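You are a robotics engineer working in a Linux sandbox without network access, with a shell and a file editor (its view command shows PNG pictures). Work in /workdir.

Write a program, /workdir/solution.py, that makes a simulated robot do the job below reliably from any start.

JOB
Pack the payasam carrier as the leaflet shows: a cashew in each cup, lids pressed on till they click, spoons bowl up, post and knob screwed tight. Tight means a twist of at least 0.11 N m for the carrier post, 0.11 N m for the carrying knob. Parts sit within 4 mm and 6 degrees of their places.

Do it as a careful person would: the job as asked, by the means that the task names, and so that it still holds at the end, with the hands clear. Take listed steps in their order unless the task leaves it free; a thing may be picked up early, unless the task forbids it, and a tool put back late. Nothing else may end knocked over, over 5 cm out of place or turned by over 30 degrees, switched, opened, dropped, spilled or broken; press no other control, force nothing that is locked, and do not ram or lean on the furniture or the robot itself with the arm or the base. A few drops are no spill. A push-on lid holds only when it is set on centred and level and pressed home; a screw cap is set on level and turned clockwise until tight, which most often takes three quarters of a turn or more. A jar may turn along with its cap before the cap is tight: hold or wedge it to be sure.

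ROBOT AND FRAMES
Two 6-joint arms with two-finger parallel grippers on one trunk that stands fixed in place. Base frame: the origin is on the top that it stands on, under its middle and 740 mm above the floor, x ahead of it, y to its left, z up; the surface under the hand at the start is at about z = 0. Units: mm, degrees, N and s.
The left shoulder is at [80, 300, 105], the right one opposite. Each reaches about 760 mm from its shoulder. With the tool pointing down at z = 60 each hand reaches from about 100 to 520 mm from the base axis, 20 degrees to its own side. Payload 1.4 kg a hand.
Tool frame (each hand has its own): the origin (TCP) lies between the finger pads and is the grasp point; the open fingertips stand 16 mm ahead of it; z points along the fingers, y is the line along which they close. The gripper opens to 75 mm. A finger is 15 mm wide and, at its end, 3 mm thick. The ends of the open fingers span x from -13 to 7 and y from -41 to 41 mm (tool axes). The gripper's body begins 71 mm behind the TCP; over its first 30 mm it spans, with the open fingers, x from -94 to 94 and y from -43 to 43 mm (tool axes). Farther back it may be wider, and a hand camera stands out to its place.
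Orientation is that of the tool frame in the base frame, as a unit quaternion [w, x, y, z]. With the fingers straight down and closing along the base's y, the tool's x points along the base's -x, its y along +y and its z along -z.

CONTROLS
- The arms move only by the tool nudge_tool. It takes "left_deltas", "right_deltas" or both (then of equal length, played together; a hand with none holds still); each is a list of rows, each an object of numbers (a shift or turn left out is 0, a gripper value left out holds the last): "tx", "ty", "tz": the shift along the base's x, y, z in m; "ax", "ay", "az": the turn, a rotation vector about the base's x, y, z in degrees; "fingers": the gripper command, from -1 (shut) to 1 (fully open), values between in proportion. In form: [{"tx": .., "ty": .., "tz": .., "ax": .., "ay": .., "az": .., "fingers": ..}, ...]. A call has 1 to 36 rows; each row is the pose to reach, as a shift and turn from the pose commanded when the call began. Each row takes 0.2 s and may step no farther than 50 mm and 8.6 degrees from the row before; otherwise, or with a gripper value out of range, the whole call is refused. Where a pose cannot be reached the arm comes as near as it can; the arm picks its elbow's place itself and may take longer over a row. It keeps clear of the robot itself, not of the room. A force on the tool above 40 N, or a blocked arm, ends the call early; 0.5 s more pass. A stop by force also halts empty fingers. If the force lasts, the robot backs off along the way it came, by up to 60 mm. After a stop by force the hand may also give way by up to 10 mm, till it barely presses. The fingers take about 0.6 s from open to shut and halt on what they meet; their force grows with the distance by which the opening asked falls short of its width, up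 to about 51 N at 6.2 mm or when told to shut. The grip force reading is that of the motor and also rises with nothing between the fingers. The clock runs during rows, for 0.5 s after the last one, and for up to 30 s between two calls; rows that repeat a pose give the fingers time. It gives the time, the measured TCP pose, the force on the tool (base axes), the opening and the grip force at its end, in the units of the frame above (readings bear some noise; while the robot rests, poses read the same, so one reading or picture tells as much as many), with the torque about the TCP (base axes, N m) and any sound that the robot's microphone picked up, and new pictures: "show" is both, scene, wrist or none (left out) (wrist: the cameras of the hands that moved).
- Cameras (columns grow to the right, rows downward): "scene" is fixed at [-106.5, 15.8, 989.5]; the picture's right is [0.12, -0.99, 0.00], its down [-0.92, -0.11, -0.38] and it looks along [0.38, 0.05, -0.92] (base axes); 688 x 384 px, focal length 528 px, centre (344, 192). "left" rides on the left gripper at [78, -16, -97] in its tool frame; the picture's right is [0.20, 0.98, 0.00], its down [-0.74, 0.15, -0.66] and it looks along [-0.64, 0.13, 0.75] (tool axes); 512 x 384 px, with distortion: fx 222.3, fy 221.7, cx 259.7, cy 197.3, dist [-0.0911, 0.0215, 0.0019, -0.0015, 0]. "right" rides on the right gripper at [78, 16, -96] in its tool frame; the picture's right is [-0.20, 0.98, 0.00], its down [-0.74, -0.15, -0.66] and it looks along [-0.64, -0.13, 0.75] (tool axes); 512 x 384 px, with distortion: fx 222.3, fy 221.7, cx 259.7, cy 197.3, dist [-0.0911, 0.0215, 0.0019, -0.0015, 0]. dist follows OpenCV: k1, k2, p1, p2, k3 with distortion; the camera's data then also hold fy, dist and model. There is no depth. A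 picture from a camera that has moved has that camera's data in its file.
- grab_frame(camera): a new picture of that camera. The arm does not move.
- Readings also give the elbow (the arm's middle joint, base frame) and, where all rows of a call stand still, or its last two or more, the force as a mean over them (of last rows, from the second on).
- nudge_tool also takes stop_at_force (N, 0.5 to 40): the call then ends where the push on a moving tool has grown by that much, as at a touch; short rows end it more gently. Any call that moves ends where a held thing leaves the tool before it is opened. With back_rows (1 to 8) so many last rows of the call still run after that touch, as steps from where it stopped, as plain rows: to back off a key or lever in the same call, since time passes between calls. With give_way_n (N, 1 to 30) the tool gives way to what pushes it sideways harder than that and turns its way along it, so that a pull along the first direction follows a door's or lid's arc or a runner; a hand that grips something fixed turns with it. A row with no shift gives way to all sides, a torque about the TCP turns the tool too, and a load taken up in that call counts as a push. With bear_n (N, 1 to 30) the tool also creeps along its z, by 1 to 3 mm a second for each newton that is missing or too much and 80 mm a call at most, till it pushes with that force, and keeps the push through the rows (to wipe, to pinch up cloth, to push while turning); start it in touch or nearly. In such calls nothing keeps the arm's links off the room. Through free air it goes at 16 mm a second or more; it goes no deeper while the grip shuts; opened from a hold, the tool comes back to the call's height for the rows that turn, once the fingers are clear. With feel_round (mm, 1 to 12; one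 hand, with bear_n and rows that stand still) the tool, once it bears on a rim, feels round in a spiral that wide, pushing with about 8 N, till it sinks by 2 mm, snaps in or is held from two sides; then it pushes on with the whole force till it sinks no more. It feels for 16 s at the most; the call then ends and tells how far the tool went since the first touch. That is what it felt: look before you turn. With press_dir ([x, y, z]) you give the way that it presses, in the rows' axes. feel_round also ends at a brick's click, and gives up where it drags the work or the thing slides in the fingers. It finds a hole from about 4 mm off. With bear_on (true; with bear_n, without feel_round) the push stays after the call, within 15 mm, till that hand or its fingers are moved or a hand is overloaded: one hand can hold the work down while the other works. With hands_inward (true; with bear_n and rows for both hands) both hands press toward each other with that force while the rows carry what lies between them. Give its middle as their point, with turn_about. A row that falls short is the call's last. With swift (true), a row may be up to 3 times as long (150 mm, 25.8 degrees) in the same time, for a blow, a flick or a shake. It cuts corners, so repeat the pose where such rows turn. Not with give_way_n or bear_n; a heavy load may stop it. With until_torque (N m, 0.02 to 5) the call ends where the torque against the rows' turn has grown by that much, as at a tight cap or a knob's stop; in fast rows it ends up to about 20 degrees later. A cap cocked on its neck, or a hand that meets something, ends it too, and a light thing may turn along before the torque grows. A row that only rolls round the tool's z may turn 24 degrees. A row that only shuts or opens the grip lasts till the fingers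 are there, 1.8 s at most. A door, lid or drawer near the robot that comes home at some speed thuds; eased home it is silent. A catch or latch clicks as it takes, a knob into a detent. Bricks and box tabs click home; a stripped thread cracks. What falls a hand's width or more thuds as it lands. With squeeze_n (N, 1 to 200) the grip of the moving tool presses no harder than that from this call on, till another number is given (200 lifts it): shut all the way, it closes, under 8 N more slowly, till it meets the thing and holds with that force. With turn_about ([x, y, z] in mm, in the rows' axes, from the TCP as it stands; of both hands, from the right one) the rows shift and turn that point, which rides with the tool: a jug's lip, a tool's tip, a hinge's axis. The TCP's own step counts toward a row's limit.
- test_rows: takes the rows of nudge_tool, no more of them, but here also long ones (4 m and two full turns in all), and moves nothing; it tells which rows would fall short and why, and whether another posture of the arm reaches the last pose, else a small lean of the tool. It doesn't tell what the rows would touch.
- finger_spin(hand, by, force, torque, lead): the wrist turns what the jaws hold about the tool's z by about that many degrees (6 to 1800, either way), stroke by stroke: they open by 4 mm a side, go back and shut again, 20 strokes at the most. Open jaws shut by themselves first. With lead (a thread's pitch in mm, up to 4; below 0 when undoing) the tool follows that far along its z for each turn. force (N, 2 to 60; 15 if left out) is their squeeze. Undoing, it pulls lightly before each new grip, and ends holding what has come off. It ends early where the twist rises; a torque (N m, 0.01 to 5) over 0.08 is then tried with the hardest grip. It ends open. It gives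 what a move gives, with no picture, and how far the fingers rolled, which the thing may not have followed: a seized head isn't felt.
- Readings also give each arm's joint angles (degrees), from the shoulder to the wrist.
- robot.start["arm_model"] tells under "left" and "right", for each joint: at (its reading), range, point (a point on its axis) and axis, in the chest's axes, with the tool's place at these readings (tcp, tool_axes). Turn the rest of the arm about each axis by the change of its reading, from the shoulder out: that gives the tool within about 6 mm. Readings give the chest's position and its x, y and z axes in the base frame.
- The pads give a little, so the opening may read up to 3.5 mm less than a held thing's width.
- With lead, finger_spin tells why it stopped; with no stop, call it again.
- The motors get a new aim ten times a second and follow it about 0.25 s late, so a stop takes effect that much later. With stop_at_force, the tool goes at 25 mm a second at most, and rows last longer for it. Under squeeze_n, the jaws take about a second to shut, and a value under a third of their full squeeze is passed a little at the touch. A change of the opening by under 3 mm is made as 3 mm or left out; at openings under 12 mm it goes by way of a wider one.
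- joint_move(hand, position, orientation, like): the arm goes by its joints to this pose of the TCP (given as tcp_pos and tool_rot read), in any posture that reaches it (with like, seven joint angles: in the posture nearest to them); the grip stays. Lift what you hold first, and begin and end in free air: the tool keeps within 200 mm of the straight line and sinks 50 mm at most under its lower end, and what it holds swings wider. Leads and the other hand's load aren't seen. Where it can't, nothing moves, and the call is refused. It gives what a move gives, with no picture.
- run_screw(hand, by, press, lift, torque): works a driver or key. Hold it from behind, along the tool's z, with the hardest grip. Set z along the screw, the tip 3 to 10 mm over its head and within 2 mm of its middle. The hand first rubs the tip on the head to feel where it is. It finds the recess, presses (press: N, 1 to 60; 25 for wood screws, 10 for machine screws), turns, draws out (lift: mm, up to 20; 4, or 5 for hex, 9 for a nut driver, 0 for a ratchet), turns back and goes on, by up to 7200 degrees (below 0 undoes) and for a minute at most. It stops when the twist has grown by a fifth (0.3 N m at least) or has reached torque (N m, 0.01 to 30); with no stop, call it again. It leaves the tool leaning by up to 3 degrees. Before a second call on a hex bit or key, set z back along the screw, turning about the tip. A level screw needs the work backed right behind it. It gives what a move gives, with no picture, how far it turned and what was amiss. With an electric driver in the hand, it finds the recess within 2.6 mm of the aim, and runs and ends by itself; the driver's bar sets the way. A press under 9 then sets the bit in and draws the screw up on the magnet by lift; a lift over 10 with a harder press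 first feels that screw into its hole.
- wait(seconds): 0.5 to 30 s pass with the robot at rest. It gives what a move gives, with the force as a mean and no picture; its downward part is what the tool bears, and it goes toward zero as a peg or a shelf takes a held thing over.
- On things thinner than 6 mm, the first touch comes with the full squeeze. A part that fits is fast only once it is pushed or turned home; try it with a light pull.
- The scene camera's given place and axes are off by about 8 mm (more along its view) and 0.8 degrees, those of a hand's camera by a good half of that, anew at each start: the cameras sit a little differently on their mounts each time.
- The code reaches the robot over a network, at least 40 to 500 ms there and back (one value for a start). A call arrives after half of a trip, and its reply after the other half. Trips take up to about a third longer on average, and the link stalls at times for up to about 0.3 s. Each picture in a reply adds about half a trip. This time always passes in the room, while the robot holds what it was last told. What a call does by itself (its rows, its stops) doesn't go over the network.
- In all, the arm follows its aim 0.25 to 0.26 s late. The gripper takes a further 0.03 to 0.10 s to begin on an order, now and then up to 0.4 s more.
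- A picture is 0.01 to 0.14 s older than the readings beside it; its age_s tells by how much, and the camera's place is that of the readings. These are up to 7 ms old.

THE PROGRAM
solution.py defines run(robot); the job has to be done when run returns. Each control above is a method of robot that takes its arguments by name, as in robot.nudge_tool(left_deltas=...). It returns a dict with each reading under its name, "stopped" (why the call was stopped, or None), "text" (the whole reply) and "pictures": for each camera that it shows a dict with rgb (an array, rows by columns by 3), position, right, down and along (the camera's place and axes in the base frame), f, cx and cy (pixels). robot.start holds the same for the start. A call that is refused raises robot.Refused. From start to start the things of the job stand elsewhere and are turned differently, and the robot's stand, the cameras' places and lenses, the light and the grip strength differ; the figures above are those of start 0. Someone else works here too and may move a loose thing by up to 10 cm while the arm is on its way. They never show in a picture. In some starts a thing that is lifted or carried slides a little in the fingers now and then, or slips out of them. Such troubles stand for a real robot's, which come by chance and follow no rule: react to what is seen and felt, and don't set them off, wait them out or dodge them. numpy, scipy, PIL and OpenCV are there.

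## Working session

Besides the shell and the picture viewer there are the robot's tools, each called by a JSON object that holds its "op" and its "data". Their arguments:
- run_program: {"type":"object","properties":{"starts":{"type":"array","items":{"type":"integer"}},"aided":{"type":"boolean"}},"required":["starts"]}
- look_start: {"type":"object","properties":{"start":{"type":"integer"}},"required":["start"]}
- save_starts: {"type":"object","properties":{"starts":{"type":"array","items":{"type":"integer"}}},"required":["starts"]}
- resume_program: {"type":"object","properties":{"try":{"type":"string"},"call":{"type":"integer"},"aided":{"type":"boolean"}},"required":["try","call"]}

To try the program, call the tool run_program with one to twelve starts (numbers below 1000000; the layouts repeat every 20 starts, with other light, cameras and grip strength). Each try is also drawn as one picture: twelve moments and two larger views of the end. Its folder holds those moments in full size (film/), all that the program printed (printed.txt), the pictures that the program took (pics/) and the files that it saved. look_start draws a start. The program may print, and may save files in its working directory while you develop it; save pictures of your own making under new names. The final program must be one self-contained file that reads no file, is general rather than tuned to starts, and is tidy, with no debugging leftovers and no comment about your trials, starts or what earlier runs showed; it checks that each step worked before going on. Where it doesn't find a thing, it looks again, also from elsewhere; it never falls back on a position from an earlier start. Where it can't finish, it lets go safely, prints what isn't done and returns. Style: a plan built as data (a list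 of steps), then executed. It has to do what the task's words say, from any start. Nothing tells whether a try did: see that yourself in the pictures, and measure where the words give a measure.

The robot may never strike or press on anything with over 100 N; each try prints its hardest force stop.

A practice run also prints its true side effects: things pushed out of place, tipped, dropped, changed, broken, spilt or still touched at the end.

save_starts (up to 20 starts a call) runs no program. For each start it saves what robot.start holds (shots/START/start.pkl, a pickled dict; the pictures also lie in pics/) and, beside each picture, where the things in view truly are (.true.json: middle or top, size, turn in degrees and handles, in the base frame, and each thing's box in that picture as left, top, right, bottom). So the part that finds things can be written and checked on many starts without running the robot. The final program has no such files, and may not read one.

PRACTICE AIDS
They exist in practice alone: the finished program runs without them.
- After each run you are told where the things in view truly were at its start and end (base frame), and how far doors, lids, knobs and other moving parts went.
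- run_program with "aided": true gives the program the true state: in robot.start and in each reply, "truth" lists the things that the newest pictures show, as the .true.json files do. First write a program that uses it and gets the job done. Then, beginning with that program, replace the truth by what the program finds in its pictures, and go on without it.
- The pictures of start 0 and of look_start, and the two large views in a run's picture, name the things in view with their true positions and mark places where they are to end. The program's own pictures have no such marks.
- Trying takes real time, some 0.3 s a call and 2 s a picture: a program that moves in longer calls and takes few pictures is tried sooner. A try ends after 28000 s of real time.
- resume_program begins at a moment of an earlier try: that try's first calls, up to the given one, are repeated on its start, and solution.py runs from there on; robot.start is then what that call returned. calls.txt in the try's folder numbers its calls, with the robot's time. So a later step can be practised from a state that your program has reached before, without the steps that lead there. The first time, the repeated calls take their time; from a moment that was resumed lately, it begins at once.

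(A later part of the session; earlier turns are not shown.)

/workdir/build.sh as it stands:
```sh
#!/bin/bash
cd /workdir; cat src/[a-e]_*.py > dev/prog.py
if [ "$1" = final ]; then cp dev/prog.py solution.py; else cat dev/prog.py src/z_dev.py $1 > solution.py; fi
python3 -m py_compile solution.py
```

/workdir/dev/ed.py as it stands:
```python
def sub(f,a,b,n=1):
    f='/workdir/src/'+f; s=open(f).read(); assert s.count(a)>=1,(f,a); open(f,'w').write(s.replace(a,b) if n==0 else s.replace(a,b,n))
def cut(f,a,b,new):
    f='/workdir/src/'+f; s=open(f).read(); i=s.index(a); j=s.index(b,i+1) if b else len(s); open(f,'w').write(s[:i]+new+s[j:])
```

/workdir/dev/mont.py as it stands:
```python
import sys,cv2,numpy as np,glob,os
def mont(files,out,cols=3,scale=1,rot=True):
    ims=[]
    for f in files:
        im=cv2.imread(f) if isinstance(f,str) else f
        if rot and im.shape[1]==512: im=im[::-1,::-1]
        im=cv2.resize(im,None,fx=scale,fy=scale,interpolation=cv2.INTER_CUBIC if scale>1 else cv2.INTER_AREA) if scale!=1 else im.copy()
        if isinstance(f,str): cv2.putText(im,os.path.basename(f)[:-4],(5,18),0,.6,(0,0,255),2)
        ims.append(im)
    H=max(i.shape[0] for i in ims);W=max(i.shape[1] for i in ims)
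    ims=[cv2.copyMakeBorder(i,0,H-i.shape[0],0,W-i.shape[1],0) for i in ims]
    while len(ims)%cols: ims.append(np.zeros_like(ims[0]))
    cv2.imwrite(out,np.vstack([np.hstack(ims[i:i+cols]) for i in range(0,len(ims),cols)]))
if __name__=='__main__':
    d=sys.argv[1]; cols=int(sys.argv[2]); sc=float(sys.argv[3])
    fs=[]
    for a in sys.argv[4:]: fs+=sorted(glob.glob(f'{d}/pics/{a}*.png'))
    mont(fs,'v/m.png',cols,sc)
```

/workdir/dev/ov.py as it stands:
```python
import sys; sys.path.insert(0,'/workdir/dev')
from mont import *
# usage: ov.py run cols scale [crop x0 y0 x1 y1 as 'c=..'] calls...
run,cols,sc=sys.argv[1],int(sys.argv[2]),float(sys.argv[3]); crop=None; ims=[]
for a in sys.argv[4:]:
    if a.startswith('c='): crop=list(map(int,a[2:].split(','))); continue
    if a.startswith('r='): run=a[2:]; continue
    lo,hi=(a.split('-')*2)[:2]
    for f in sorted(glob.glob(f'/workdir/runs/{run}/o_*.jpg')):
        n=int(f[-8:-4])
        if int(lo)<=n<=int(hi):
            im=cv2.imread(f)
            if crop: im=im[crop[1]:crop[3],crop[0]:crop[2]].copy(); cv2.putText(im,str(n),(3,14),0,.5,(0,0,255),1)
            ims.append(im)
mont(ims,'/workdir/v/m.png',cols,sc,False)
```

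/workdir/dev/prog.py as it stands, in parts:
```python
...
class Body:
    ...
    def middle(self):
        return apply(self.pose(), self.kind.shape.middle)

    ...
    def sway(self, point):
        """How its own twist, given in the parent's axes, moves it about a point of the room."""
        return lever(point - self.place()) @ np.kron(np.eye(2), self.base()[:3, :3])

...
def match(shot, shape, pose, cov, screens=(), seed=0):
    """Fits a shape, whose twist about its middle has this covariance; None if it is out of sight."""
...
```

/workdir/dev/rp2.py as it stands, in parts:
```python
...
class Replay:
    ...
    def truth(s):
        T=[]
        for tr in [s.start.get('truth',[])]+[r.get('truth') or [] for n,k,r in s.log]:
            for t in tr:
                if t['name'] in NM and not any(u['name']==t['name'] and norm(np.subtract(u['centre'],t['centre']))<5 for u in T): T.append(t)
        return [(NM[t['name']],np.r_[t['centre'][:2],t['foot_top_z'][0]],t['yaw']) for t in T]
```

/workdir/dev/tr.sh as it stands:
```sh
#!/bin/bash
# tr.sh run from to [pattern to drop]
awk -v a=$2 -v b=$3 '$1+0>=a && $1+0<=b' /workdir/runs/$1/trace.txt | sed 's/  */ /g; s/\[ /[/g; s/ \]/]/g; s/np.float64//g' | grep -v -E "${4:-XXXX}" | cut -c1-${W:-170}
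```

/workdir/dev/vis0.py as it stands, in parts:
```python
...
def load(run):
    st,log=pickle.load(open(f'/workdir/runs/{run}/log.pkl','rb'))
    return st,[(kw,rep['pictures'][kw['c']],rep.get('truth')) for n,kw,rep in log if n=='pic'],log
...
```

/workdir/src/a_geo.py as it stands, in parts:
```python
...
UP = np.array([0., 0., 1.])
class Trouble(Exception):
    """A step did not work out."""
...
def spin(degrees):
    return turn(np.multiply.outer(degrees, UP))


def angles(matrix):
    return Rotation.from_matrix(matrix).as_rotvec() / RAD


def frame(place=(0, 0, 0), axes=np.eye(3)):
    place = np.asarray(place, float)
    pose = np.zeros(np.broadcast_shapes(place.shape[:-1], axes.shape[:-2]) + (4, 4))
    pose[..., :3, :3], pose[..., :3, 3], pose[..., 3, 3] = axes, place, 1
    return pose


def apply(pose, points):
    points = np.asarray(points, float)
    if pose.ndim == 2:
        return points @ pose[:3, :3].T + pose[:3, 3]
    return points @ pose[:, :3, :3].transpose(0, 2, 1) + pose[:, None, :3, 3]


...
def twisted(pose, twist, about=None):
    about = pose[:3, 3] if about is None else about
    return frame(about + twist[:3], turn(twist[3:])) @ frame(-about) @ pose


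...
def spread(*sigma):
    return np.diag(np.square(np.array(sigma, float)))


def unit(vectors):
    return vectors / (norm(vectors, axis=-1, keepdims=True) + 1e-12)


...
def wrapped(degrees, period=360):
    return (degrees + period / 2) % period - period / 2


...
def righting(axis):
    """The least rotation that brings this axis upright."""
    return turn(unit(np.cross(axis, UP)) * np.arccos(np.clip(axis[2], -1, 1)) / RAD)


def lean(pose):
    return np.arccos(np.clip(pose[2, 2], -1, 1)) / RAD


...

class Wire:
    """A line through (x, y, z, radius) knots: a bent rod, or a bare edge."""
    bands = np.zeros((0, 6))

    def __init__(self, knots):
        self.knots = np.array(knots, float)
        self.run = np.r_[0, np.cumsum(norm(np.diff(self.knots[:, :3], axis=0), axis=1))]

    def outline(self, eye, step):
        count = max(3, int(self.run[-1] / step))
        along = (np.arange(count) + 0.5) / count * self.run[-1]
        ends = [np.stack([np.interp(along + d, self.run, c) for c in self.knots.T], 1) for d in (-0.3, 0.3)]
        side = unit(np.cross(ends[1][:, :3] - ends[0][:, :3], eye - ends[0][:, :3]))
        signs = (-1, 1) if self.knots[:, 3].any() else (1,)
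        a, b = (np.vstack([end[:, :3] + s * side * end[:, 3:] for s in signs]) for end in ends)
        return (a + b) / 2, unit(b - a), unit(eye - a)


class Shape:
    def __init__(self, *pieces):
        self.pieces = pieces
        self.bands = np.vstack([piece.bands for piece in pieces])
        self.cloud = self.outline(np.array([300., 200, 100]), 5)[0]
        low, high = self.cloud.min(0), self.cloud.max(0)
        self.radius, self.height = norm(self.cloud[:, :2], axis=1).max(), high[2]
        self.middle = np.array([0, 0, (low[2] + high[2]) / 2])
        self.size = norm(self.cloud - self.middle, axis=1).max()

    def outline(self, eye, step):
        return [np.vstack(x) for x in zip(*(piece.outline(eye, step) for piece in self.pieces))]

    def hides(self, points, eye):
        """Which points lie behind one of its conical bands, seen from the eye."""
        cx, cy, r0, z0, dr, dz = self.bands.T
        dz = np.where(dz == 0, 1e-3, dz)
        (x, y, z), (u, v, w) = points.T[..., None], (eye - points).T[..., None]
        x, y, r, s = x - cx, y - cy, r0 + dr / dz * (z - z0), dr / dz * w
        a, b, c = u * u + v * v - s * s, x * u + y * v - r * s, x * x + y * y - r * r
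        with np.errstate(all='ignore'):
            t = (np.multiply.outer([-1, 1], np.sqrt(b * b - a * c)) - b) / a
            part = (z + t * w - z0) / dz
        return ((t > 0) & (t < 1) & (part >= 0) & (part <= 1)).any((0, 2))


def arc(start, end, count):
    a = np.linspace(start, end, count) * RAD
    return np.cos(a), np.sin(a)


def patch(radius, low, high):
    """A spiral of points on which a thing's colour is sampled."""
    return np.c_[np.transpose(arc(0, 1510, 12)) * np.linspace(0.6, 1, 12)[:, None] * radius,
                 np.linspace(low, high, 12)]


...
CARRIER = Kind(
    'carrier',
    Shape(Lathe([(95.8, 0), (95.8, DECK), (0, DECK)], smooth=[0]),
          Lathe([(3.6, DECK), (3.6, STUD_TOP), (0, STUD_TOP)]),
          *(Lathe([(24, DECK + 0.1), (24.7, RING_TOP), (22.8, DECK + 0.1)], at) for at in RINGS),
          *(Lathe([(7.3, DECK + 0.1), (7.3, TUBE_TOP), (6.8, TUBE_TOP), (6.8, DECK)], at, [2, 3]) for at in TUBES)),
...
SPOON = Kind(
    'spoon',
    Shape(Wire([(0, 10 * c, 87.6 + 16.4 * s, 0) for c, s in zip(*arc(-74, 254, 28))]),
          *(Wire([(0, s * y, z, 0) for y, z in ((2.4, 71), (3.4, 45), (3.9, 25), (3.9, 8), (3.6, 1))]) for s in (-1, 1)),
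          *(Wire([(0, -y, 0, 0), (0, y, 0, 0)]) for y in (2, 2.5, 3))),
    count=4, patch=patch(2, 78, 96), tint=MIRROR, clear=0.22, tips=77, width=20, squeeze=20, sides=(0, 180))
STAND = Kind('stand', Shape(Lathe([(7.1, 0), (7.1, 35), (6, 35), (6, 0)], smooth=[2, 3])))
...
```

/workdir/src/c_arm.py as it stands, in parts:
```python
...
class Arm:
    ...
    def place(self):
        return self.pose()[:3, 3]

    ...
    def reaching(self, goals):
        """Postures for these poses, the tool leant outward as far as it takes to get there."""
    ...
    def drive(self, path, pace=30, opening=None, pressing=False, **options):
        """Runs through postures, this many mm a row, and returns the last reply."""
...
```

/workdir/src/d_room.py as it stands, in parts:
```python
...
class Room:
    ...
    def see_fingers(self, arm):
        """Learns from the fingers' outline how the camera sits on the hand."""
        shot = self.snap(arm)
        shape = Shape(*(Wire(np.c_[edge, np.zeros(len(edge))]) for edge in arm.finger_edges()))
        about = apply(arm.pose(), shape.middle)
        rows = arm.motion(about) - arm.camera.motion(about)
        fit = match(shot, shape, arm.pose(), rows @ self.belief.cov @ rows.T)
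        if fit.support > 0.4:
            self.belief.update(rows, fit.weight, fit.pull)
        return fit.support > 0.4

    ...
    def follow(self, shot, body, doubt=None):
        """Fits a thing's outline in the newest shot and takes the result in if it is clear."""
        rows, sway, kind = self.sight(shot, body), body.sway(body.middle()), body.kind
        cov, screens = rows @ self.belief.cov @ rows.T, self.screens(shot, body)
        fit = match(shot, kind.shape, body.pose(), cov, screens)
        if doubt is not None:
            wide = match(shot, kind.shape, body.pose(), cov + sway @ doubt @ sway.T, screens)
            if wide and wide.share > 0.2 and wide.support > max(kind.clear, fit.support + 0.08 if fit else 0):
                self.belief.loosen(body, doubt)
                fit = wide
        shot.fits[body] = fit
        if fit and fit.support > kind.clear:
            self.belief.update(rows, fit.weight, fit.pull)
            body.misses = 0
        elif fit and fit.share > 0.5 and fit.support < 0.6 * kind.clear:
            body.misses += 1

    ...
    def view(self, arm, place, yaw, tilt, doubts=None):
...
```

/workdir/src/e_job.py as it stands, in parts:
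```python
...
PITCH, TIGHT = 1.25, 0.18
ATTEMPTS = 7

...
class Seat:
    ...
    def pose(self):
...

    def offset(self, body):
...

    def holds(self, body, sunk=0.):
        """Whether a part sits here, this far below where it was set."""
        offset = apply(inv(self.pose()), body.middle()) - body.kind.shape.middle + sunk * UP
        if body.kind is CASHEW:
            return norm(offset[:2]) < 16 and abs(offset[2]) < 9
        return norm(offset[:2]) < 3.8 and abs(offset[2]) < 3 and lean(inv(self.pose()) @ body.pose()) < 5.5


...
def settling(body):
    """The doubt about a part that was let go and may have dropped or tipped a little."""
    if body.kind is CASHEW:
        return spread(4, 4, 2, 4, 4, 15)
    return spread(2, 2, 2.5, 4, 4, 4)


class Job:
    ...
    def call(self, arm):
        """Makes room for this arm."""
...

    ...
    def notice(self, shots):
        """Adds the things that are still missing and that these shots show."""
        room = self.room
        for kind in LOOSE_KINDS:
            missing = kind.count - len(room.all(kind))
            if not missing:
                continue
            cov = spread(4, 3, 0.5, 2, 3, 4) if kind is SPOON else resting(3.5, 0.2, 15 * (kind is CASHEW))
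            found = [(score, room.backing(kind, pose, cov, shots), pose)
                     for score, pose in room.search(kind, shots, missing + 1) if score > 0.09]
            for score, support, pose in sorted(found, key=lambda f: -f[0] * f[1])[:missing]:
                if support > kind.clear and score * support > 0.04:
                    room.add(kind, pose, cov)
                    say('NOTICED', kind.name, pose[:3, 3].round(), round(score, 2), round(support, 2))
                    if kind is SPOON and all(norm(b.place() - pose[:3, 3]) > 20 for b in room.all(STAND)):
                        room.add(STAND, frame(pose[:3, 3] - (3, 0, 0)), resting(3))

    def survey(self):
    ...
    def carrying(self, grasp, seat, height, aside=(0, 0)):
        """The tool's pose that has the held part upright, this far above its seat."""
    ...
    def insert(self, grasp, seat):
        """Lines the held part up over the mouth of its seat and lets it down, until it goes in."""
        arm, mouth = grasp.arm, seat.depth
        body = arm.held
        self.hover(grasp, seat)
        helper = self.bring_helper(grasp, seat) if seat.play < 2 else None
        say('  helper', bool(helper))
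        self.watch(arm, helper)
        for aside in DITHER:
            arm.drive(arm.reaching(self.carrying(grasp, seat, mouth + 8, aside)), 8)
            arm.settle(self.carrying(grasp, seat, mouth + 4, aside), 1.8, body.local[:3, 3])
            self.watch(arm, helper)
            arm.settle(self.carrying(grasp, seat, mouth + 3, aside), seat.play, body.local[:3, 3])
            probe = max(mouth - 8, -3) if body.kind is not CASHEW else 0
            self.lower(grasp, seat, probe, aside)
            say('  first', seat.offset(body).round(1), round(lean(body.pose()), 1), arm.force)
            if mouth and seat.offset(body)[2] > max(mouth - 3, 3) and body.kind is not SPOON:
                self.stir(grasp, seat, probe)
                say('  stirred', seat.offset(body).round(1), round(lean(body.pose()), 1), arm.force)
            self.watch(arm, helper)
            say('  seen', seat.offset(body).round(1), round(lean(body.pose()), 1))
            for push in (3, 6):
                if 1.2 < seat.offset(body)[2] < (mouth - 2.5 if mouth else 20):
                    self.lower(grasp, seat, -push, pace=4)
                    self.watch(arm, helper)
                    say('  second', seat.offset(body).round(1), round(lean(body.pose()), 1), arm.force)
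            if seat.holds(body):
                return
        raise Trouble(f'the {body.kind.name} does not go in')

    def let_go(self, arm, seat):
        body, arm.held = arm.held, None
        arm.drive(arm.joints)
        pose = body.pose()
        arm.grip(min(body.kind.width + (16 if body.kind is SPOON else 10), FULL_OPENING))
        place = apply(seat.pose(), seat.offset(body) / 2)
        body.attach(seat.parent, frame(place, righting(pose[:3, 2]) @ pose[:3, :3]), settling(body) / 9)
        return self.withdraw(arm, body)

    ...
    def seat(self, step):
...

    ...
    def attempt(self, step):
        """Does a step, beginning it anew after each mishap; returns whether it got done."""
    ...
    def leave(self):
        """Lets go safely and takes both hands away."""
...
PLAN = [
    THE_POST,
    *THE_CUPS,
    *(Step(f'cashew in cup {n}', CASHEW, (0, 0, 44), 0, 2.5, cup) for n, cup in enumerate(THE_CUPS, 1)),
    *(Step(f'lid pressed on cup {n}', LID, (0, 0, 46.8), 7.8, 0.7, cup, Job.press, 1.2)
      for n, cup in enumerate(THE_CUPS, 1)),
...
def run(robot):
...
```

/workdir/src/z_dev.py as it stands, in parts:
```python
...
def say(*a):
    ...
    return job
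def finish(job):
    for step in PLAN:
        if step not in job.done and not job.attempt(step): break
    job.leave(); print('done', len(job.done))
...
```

```bash
cd /workdir && W=190 dev/tr.sh 021_start12 983 1500 'settle|look' | head -90; python3 - <<'E'
import pickle
st,log=pickle.load(open('/workdir/runs/021_start12/log.pkl','rb'))
last=None
for i,l in enumerate(log):
    t=l[2].get('truth')
    if t and l[0]=='grab_frame':
        s=[(x['centre'],x['tilt'],x['yaw']) for x in t if 'spoon' in x['name'] and x['centre'][1]>-100 and x['centre'][2]<62]
        if s and s!=last and i%3==0: print(i+984,s)
        last=s
E
```

```text
983 STEP 16 spoon in tube 1
983 ROUTE spoon [410. -289. 4.] [392. 19. 6.] 0.9 right 20.0 0.0 0.0 direct
997 width 20.2
1000 helper True
1007 first [1.3 0.5 28.8] 0.4 [6.9 9.2 5.4]
1009 seen [-0.2 0.8 28.1] 0.8
1012 second [11.8 0.3 -0.6] 5.7 [5.5 4.4 2.7]
1022 first [1. 0.4 29.8] 0.3 [4.8 5.8 2.6]
1024 seen [4.2 4.4 30.9] 4.4
1027 second [1.3 0. -0.3] 1.2 [-2.3 -3.1 0.3]
1031 placed [0.7 -1.5 0.8] 1.8 0.52
1031 CKPT after 16 True
1031 STEP 17 spoon in tube 2
1031 ROUTE spoon [409. -240. 4.] [314. 97. 6.] 2.8 right 30.0 0.0 0.0 direct
1047 width 20.2
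1050 helper True
1066 first [-0.5 0.1 25.] 0.4 [3.3 9.2 4.2]
1068 seen [2.5 -1.3 25.1] 2.4
1071 second [0.4 -0.3 0.1] 0.4 [1.5 6.9 4.3]
1075 placed [0.7 -0.9 1.2] 3.3 0.43
1075 CKPT after 17 True
1075 STEP 18 spoon in tube 3
1075 ROUTE spoon [408. -190. 4.] [236. 19. 8.] 1.2 right 15.0 0.0 0.0 direct
1088 width 20.2
1091 helper True
1099 first [-0.1 0.3 30.3] 0.0 [2.5 4.6 3.8]
1101 seen [0.7 -1.2 30.3] 0.9
1104 second [-0.4 -0.7 -1.4] 1.6 [0.8 4.9 2.9]
1108 placed [-0.4 -0.5 -1.3] 3.1 0.37
1111 placed [-6.6 -2.2 -3.5] 17.1 0.6
1113 placed [-6.6 -2.2 -3.5] 17.1 0.1
1115 placed [-6.6 -2.2 -3.5] 17.1 0.07
1115 TROUBLE the spoon does not sit right
1117 ROUTE spoon [229. 17. 5.] [236. 19. 8.] 3.4 right 10.0 0.0 0.0 direct
1119 TROUBLE the spoon is not where it was
1122 LOST spoon [229. 17. 5.]
1129 NOTICED spoon [214. -144. 4.] 0.12 0.35
1129 ROUTE spoon [214. -144. 4.] [236. 19. 8.] 2.1 right 10.0 0.0 0.0 direct
1132 TROUBLE the spoon is not where it was
1134 LOST spoon [214. -144. 4.]
1140 NOTICED spoon [204. -228. 0.] 0.24 0.67
1140 ROUTE spoon [410. -141. 4.] [236. 19. 8.] 3.7 right 15.0 0.0 0.0 direct
1151 width 20.2
1154 helper True
1163 first [0.2 0.8 29.7] 0.1 [1.6 4.6 2.9]
1165 seen [2.5 0.4 32.4] 1.5
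1168 second [0.3 3.7 -1.3] 3.8 [1.6 4.4 10.2]
1175 first [0.8 1.1 32.8] 0.4 [1.6 3.9 2.9]
1177 seen [-3. 0.5 36.6] 2.4
1184 first [2. 0.2 34.] 0.7 [1.8 4.1 3.5]
1186 seen [1.2 -1. 34.8] 2.9
1196 first [-1.8 0.8 29.2] 0.0 [-1.2 4.1 2.6]
1198 seen [-2.3 0.5 28.6] 0.2
1201 second [30.6 6. 32.1] 13.9 [-1.3 2. 9.4]
1204 second [27.2 4.9 28.5] 5.2 [-0.3 -1.3 12.7]
1214 first [0.1 2. 34.1] 0.2 [0.7 3.7 7.4]
1216 seen [3.3 2.2 34.5] 2.4
1219 second [4.9 10.7 32.6] 6.7 [0.1 0. 15.2]
1222 second [-17.5 0.1 2.2] 12.0 [1.3 3.7 4.8]
1229 first [-0. -3. 29.7] 0.5 [-0.5 0.6 2.1]
1231 seen [0.9 -12.3 37.4] 8.7
1240 first [2.7 1.1 29.7] 0.3 [-0.5 -1.7 0.7]
1242 seen [3.9 -0.6 31.] 1.7
1245 second [2.4 3.5 20.7] 5.6 [-2.4 -2.6 10.4]
1248 second [5.5 8.8 19.4] 4.6 [-7. -3.7 12.3]
1256 first [-3.5 -2.9 28.9] 0.4 [0.8 0.2 1.3]
1258 seen [-6.8 -9.2 31.5] 4.0
1261 second [3.2 1.5 10.2] 2.8 [-4.5 -0.4 11.]
1264 second [2.9 1. 9.4] 2.2 [-5.6 -5.3 7.8]
1264 TROUBLE the spoon does not go in
1271 helper True
1280 first [0.9 -0.6 28.] 0.3 [-2. 0.4 3.5]
1282 seen [2.3 -0.2 29.2] 1.0
1285 second [3. -0.3 -0.4] 0.8 [0.9 0.1 3.4]
1289 LOST spoon [204. -228. 0.]
1296 NOTICED spoon [206. -346. 4.] 0.16 0.5
1296 ROUTE spoon [409. -141. 2.] [236. 19. 8.] 2.2 right 10.0 0.0 0.0 direct
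1307 width 19.8
1310 helper True
1318 first [-0.3 -0.1 38.1] 0.9 [1.7 -0.3 3.7]
1320 seen [-2.4 0.4 36.] 5.4
1327 first [0.8 1.3 29.1] 0.3 [4.4 4.2 2.3]
1329 seen [-3.8 0. 30.7] 3.7
1332 second [-1.3 -1.8 -1.3] 4.6 [2.7 3.2 6.]
1342 first [2.4 2.4 30.6] 0.6 [4. 3.6 2.7]
1344 seen [1.7 0.5 32.8] 6.5
1347 second [-1.8 3.9 -1.1] 0.9 [4.2 5. 1.8]
1351 placed [-2.3 1. -1.5] 4.7 0.29
1354 placed [-2.3 1. -1.5] 4.7 0.17
1356 placed [-2.5 1.3 -2.1] 4.5 0.26
1011 [([395.0, 19.0, 59.0], 0, -93.0)]
1026 [([395.0, 20.0, 59.0], 2, -93.0)]
1155 [([232.0, 20.0, 58.0], 9, -90.0), ([320.0, 97.0, 59.0], 7, -89.0), ([395.0, 19.0, 59.0], 2, -93.0)]
1167 [([234.0, 20.0, 59.0], 4, -94.0), ([320.0, 97.0, 59.0], 7, -89.0), ([395.0, 19.0, 59.0], 2, -93.0)]
1197 [([233.0, 20.0, 59.0], 5, -96.0), ([320.0, 97.0, 59.0], 7, -89.0), ([395.0, 19.0, 59.0], 3, -93.0)]
1200 [([240.0, 21.0, 58.0], 4, -91.0), ([320.0, 97.0, 59.0], 7, -89.0), ([395.0, 19.0, 59.0], 3, -93.0)]
1203 [([243.0, 21.0, 58.0], 9, -88.0), ([320.0, 97.0, 59.0], 7, -89.0), ([395.0, 19.0, 59.0], 3, -93.0)]
1209 [([233.0, 20.0, 59.0], 8, -96.0), ([320.0, 98.0, 59.0], 7, -89.0), ([395.0, 19.0, 59.0], 3, -93.0)]
1218 [([232.0, 20.0, 59.0], 8, -96.0), ([320.0, 98.0, 59.0], 7, -89.0), ([395.0, 19.0, 59.0], 3, -93.0)]
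1221 [([232.0, 20.0, 59.0], 8, -94.0), ([320.0, 98.0, 59.0], 8, -89.0), ([395.0, 19.0, 59.0], 3, -93.0)]
1245 [([234.0, 19.0, 59.0], 3, -89.0), ([320.0, 98.0, 59.0], 8, -89.0), ([395.0, 19.0, 59.0], 3, -93.0)]
1251 [([235.0, 20.0, 59.0], 0, -90.0), ([320.0, 98.0, 59.0], 8, -89.0), ([395.0, 19.0, 59.0], 3, -93.0)]
1323 [([234.0, 20.0, 59.0], 3, -91.0), ([320.0, 98.0, 59.0], 8, -89.0), ([395.0, 19.0, 59.0], 3, -93.0)]
1347 [([233.0, 19.0, 59.0], 8, -93.0), ([320.0, 98.0, 58.0], 8, -89.0), ([395.0, 19.0, 59.0], 3, -93.0)]
1374 [([232.0, 50.0, 11.0], 84, 58.0), ([320.0, 98.0, 58.0], 8, -89.0), ([395.0, 19.0, 59.0], 3, -94.0)]
```

```bash
cd /workdir && W=190 dev/tr.sh 021_start12 997 1012 'settle'; W=190 dev/tr.sh 021_start12 1060 1075 'settle';  W=190 dev/tr.sh 021_start12 1100 1115 'settle'; python3 dev/ov.py 021_start12 4 0.96 c=180,150,580,540 1008-1012 1067-1075 1103-1111
```

```text
997 look r [0.5 0.1 0.5] spoon:0.62/0.8>[0.3 0.8 0.6 -0.4 -0.1 0.5]
997 width 20.2
999 look r [-0.3 -0.8 0.5] carrier:0.45/0.1 spoon:0.55/0.8
1000 helper True
1001 look r [-0.1 0. -0.1] carrier:0.40/0.1 spoon:0.55/0.8
1002 look l [0.4 -0.3 0.6] carrier:0.44/0.5 spoon:0.48/0.8
1005 look r [-0.3 -0.4 -0.3] carrier:0.39/0.1 spoon:0.54/0.8
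1006 look l [-0.1 0. -0.2] carrier:0.43/0.5 spoon:0.43/0.6
1007 first [1.3 0.5 28.8] 0.4 [6.9 9.2 5.4]
1008 look r [-0.5 -0.1 -0.4] carrier:0.37/0.1 spoon:0.45/0.8>[1. 0.4 -0.1 -0.2 1. 0.3] knob:0.23/0.6
1009 look l [-0. 0. -0.1] carrier:0.47/0.5 spoon:0.43/0.5
1009 seen [-0.2 0.8 28.1] 0.8
1011 look r [0.3 -0.6 0.] carrier:0.47/0.0 knob:0.23/0.9 spoon:0.46/0.3>[-0.7 -0.4 0.1 0.2 -0.6 -0.]
1012 look l [-0. 0. -0.1] carrier:0.33/0.5 spoon:0.46/0.2>[-7.4 0.3 3.5 -0.2 -4.6 0.1]
1012 second [11.8 0.3 -0.6] 5.7 [5.5 4.4 2.7]
1066 first [-0.5 0.1 25.] 0.4 [3.3 9.2 4.2]
1067 look r [-0. -0.2 -0.8] carrier:0.39/0.3 spoon:0.38/0.8>[-4. -0.2 1.7 0.4 -3.3 0.3]
1068 look l [0. -0. -0.1] carrier:0.43/0.5 spoon:0.53/0.6>[0.9 -0.6 -1. 0. 0.8 -0.9] plate:0.23/0.6
1068 seen [2.5 -1.3 25.1] 2.4
1070 look r [-0.2 -0.3 0.1] carrier:0.36/0.3 spoon:0.37/0.5
1071 look l [-0. -0. -0.1] carrier:0.41/0.5 spoon:0.35/0.4
1071 second [0.4 -0.3 0.1] 0.4 [1.5 6.9 4.3]
1075 look r [-0.2 -0.3 0.1] carrier:0.40/0.3 spoon:0.43/0.7>[0.7 -0.9 1.3 -0.8 3.3 0.4]
1075 placed [0.7 -0.9 1.2] 3.3 0.43
1075 CKPT after 17 True
1075 STEP 18 spoon in tube 3
1075 ROUTE spoon [408. -190. 4.] [236. 19. 8.] 1.2 right 15.0 0.0 0.0 direct
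1100 look r [0. -0.3 -0.1] carrier:0.42/0.4 spoon:0.37/0.8>[-0.7 -1.1 0.1 0.5 -0.5 -0.8]
1101 look l [-0. -0. -0.1] carrier:0.42/0.5 spoon:0.35/0.6>[-0. 0. -0. 0.3 0. 1.1] lid:0.22/0.6 knob:0.22/0.7
1101 seen [0.7 -1.2 30.3] 0.9
1103 look r [0. -0.5 -0.4] carrier:0.43/0.4 spoon:0.31/0.5>[-1.6 -0.7 0.7 0.2 -1.4 -0.7]
1104 look l [-0. -0. -0.1] carrier:0.43/0.5 spoon:0.37/0.3 lid:0.21/0.6 knob:0.16/0.7
1104 second [-0.4 -0.7 -1.4] 1.6 [0.8 4.9 2.9]
1108 look r [0.2 -0.3 -0.4] carrier:0.44/0.4 spoon:0.37/0.7>[-0.6 -0.6 -0.5 -0.5 -3. 0.3]
1108 placed [-0.4 -0.5 -1.3] 3.1 0.37
1111 look r [-0.1 -0.4 0.] carrier:0.34/0.4 spoon:0.60/0.8>[-6.2 -1.7 -2.2 17.8 2.9 -2.9]
1111 placed [-6.6 -2.2 -3.5] 17.1 0.6
1113 look r [-0. -0.3 -0.6] carrier:0.40/0.4 spoon:0.10/0.8 lid:0.28/0.8
1113 placed [-6.6 -2.2 -3.5] 17.1 0.1
1115 look r [-0.1 -0.2 -0.2] carrier:0.36/0.4 spoon:0.07/0.9
1115 placed [-6.6 -2.2 -3.5] 17.1 0.07
1115 TROUBLE the spoon does not sit right
```

View /workdir/v/m.png

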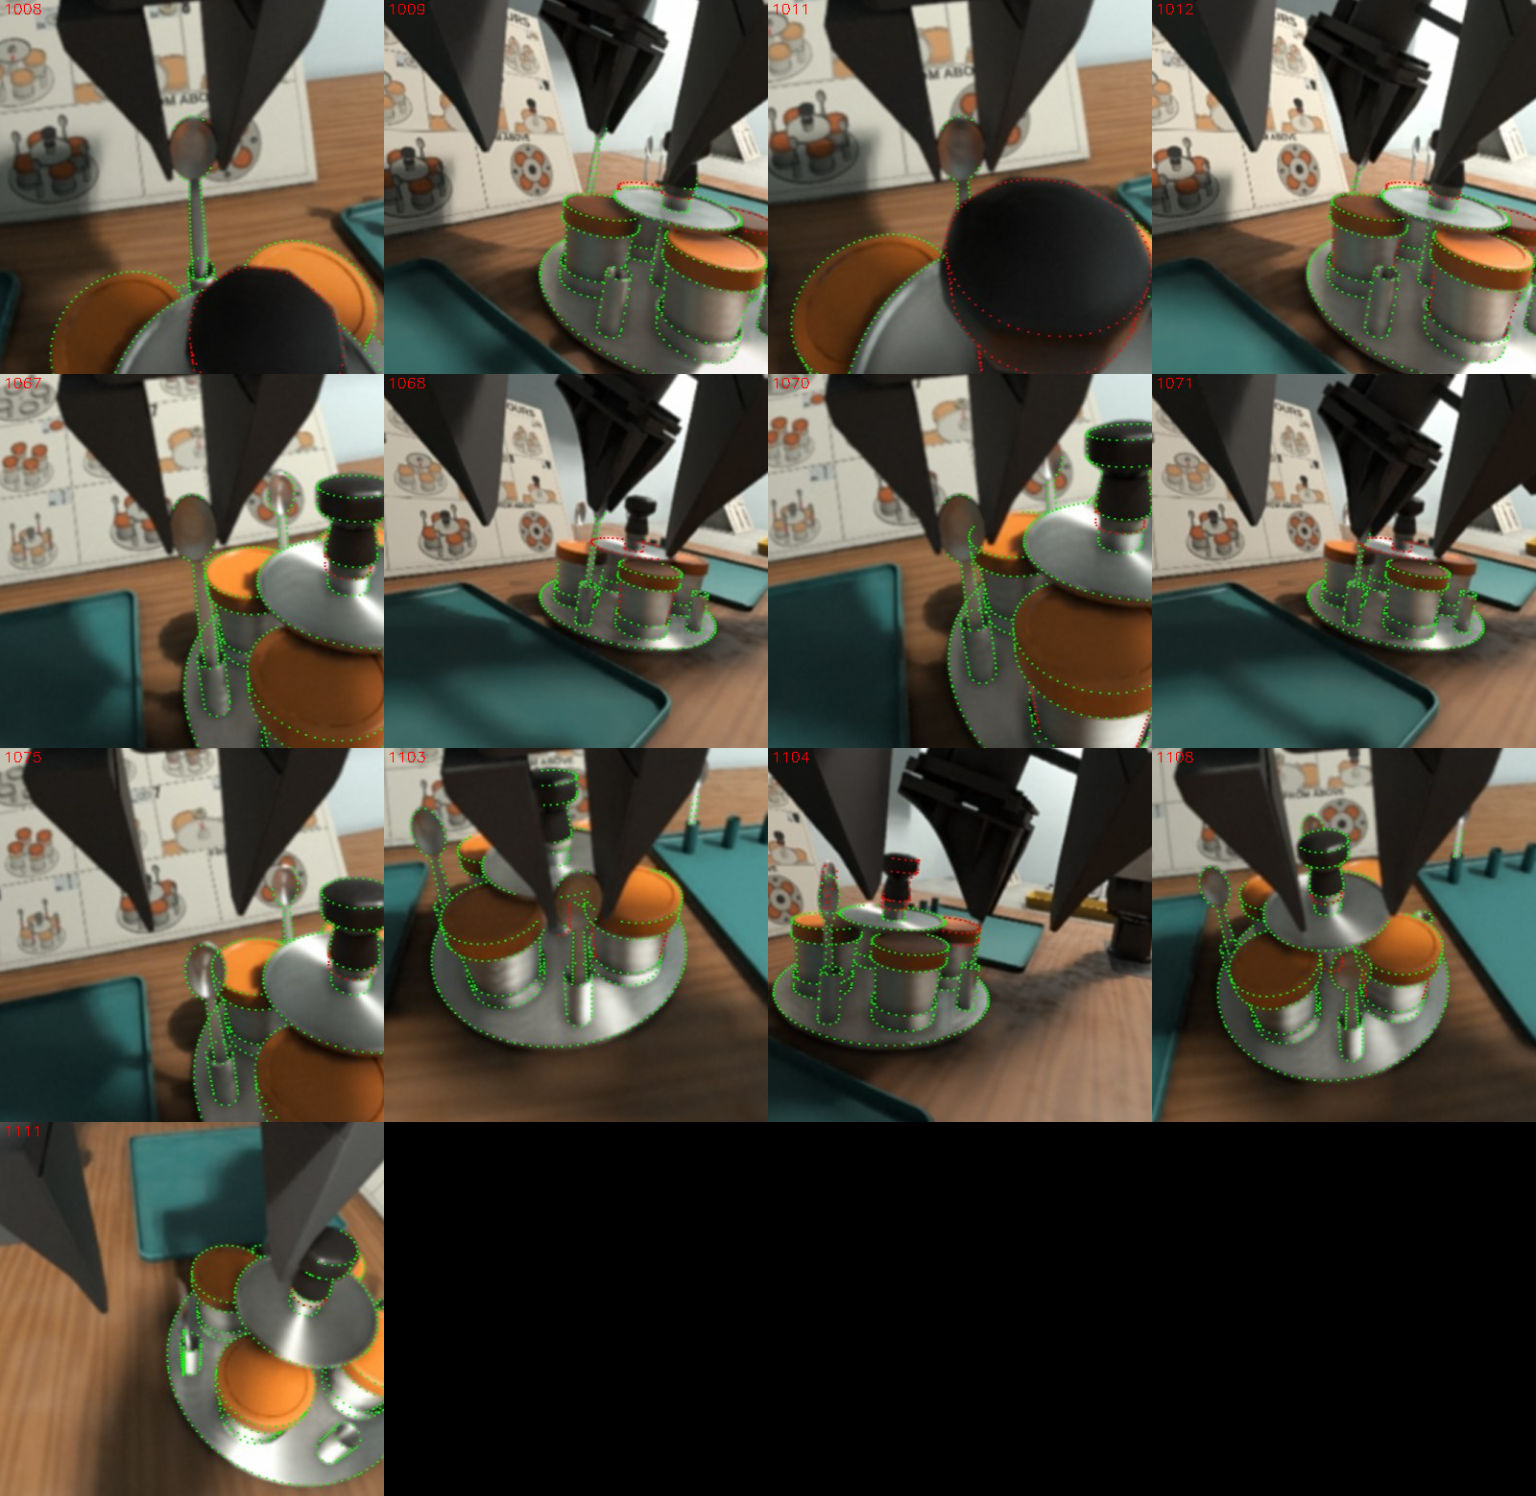

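```bash
cd /workdir && python3 - <<'E'
import sys; sys.path.insert(0,'dev')
from ed import *
cut('a_geo.py',"class Wire:","class Shape",'''class Wire:
    """A line through (x, y, z, radius) knots: a bent rod, or the rounded edge of a blade round this inner point."""
    bands = np.zeros((0, 6))

    def __init__(self, knots, inner=None):
        self.knots, self.inner = np.array(knots, float), inner
        self.run = np.r_[0, np.cumsum(norm(np.diff(self.knots[:, :3], axis=0), axis=1))]

    def outline(self, eye, step):
        count = max(3, int(self.run[-1] / step))
        along = (np.arange(count) + 0.5) / count * self.run[-1]
        ends = [np.stack([np.interp(along + d, self.run, c) for c in self.knots.T], 1) for d in (-0.3, 0.3)]
        side = unit(np.cross(ends[1][:, :3] - ends[0][:, :3], eye - ends[0][:, :3]))
        signs = (-1, 1) if self.inner is None else [np.sign((side * (ends[0][:, :3] - self.inner)).sum(1))[:, None]]
        a, b = (np.vstack([end[:, :3] + s * side * end[:, 3:] for s in signs]) for end in ends)
        return (a + b) / 2, unit(b - a), unit(eye - a)


''')
cut('a_geo.py',"    Shape(Wire([(0, 10 * c","    count=4, patch=patch(2, 78","""    Shape(Wire([(0, 9 * c, 87.6 + 15.4 * s, 1) for c, s in zip(*arc(-74, 254, 28))], (0, 0, 87.6)),
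          *(Wire([(0, s * y, z, 1) for y, z in ((1.4, 71), (2.4, 45), (2.9, 25), (2.9, 8), (2.6, 1))], (0, 0, 25))
            for s in (-1, 1)),
          *(Wire([(0, -y, 1, 1), (0, y, 1, 1)], (0, 0, 25)) for y in (2, 2.5, 3))),
""")
sub('d_room.py',"Wire(np.c_[edge, np.zeros(len(edge))])","Wire(np.c_[edge, np.zeros(len(edge))], inner=(0, 0, 0))")
sub('d_room.py',"""            wide = match(shot, kind.shape, body.pose(), cov + sway @ doubt @ sway.T, screens)
            if wide and wide.share > 0.2 and wide.support > max(kind.clear, fit.support + 0.08 if fit else 0):
""","""            cov = cov + sway @ doubt @ sway.T
            wide = match(shot, kind.shape, body.pose(), cov, screens)
            if (wide and wide.share > 0.3 - 0.1 * (kind is CARRIER) and wide.twist @ solve(cov, wide.twist) < 14
                    and wide.support > max(kind.clear, fit.support + 0.08 if fit else 0)):
""")
sub('e_job.py',"cov = spread(4, 3, 0.5, 2, 3, 4) if","cov = spread(4, 3, 0.5, 2, 3, 1) if")
sub('e_job.py',"""    return spread(2, 2, 2.5, 4, 4, 4)""","""    return spread(0.8, 0.6, 0.2, 2.5, 4, 2) if body.kind is SPOON else spread(2, 2, 2.5, 4, 4, 4)""")
sub('e_job.py',"""        return norm(offset[:2]) < 3.8 and""","""        return norm(offset[:2]) < (4.4 if body.kind is SPOON else 3.8) and""")
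sub('e_job.py',"""            for push in (3, 6):
""","""            if body.kind is SPOON and seat.offset(body)[2] < mouth - 4 and norm(seat.offset(body)[:2]) < 6:
                return self.cant(grasp, seat)
            for push in (3, 6):
""")
sub('e_job.py',"""    def let_go(self""",'''    def cant(self, grasp, seat):
        """Slides a spoon down its tube, leant edgewise: wedged so, it cannot fall far over when it is let go."""
        arm, body = grasp.arm, grasp.arm.held
        axis = seat.pose()[:3, 0] * CANT * arm.side
        for push in (5, 10):
            heights = np.linspace(seat.offset(body)[2], -push, 8)[1:]
            pivots = apply(seat.pose(), np.outer(np.maximum(heights, 0) + seat.depth, UP) / 2)
            path = [twisted(self.carrying(grasp, seat, h), np.r_[0, 0, 0, axis], p) for h, p in zip(heights, pivots)]
            arm.drive(arm.reaching(np.array(path)), 4, pressing=True)
            say('  canted', seat.offset(body).round(1), round(lean(body.pose()), 1), arm.force)
            if seat.offset(body)[2] < 1.5:
                return
        raise Trouble('the spoon sticks in its tube')

    def let_go(self''')
sub('e_job.py',"""        place = apply(seat.pose(), seat.offset(body) / 2)
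""","""        place = apply(seat.pose(), seat.offset(body) / 2 * (body.kind is not SPOON))
""")
sub('e_job.py',"righting(pose[:3, 2]) @ pose[:3, :3]), settling(body) / 9)","righting(pose[:3, 2]) @ pose[:3, :3]), settling(body) / 4)")
sub('e_job.py',"ATTEMPTS = 7","CANT = 5\nATTEMPTS = 7")
sub('z_dev.py',"def finish(job):","""def truth(name, near):
    for n, kw, r in REC.log[::-1]:
        if n == 'grab_frame' and r.get('truth'):
            c = [t for t in r['truth'] if name in t['name']]
            if c:
                t = min(c, key=lambda t: norm(np.array(t['centre']) - near)); return t['centre'], t['tilt'], t['yaw']
            return
def finish(job):""")
E
cat > dev/x7.py <<'E'
def _confirm(self, arm, shot, body, seat, sunk=0.):
    car = [t for t in REC.start['truth'] if 'carrier base' in t['name']]
    for k in range(2):
        t = truth('spoon', body.middle()); c = truth('carrier base', 0)
        d = t and c and np.array(t[0]) - apply(frame(c[0], spin(wrapped(c[2], 90))), seat.local[:3, 3] + (0, 0, 30))
        say('RESULT true', d if d is None else d.round(1), t and t[1:], 'est', (apply(inv(seat.pose()), body.middle()) - (0, 0, 52)).round(1), angles((inv(seat.pose()) @ body.pose())[:3, :3]).round(1), shot.fits.get(body) and round(shot.fits[body].support, 2))
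        if k == 0:
            self.call(arm); shot = self.room.view(arm, body.place() * [1, 1, 0] + spin(-35. * arm.side) @ (-25, 0, 150), -35 * arm.side, 15, {body: settling(body)})
Job.confirm = _confirm
def experiment(robot):
    job = Job(robot); job.survey()
    for step in PLAN[16:]: job.attempt(step)
    job.leave()
E
./build.sh dev/x7.py
```

```text
(no output)
```

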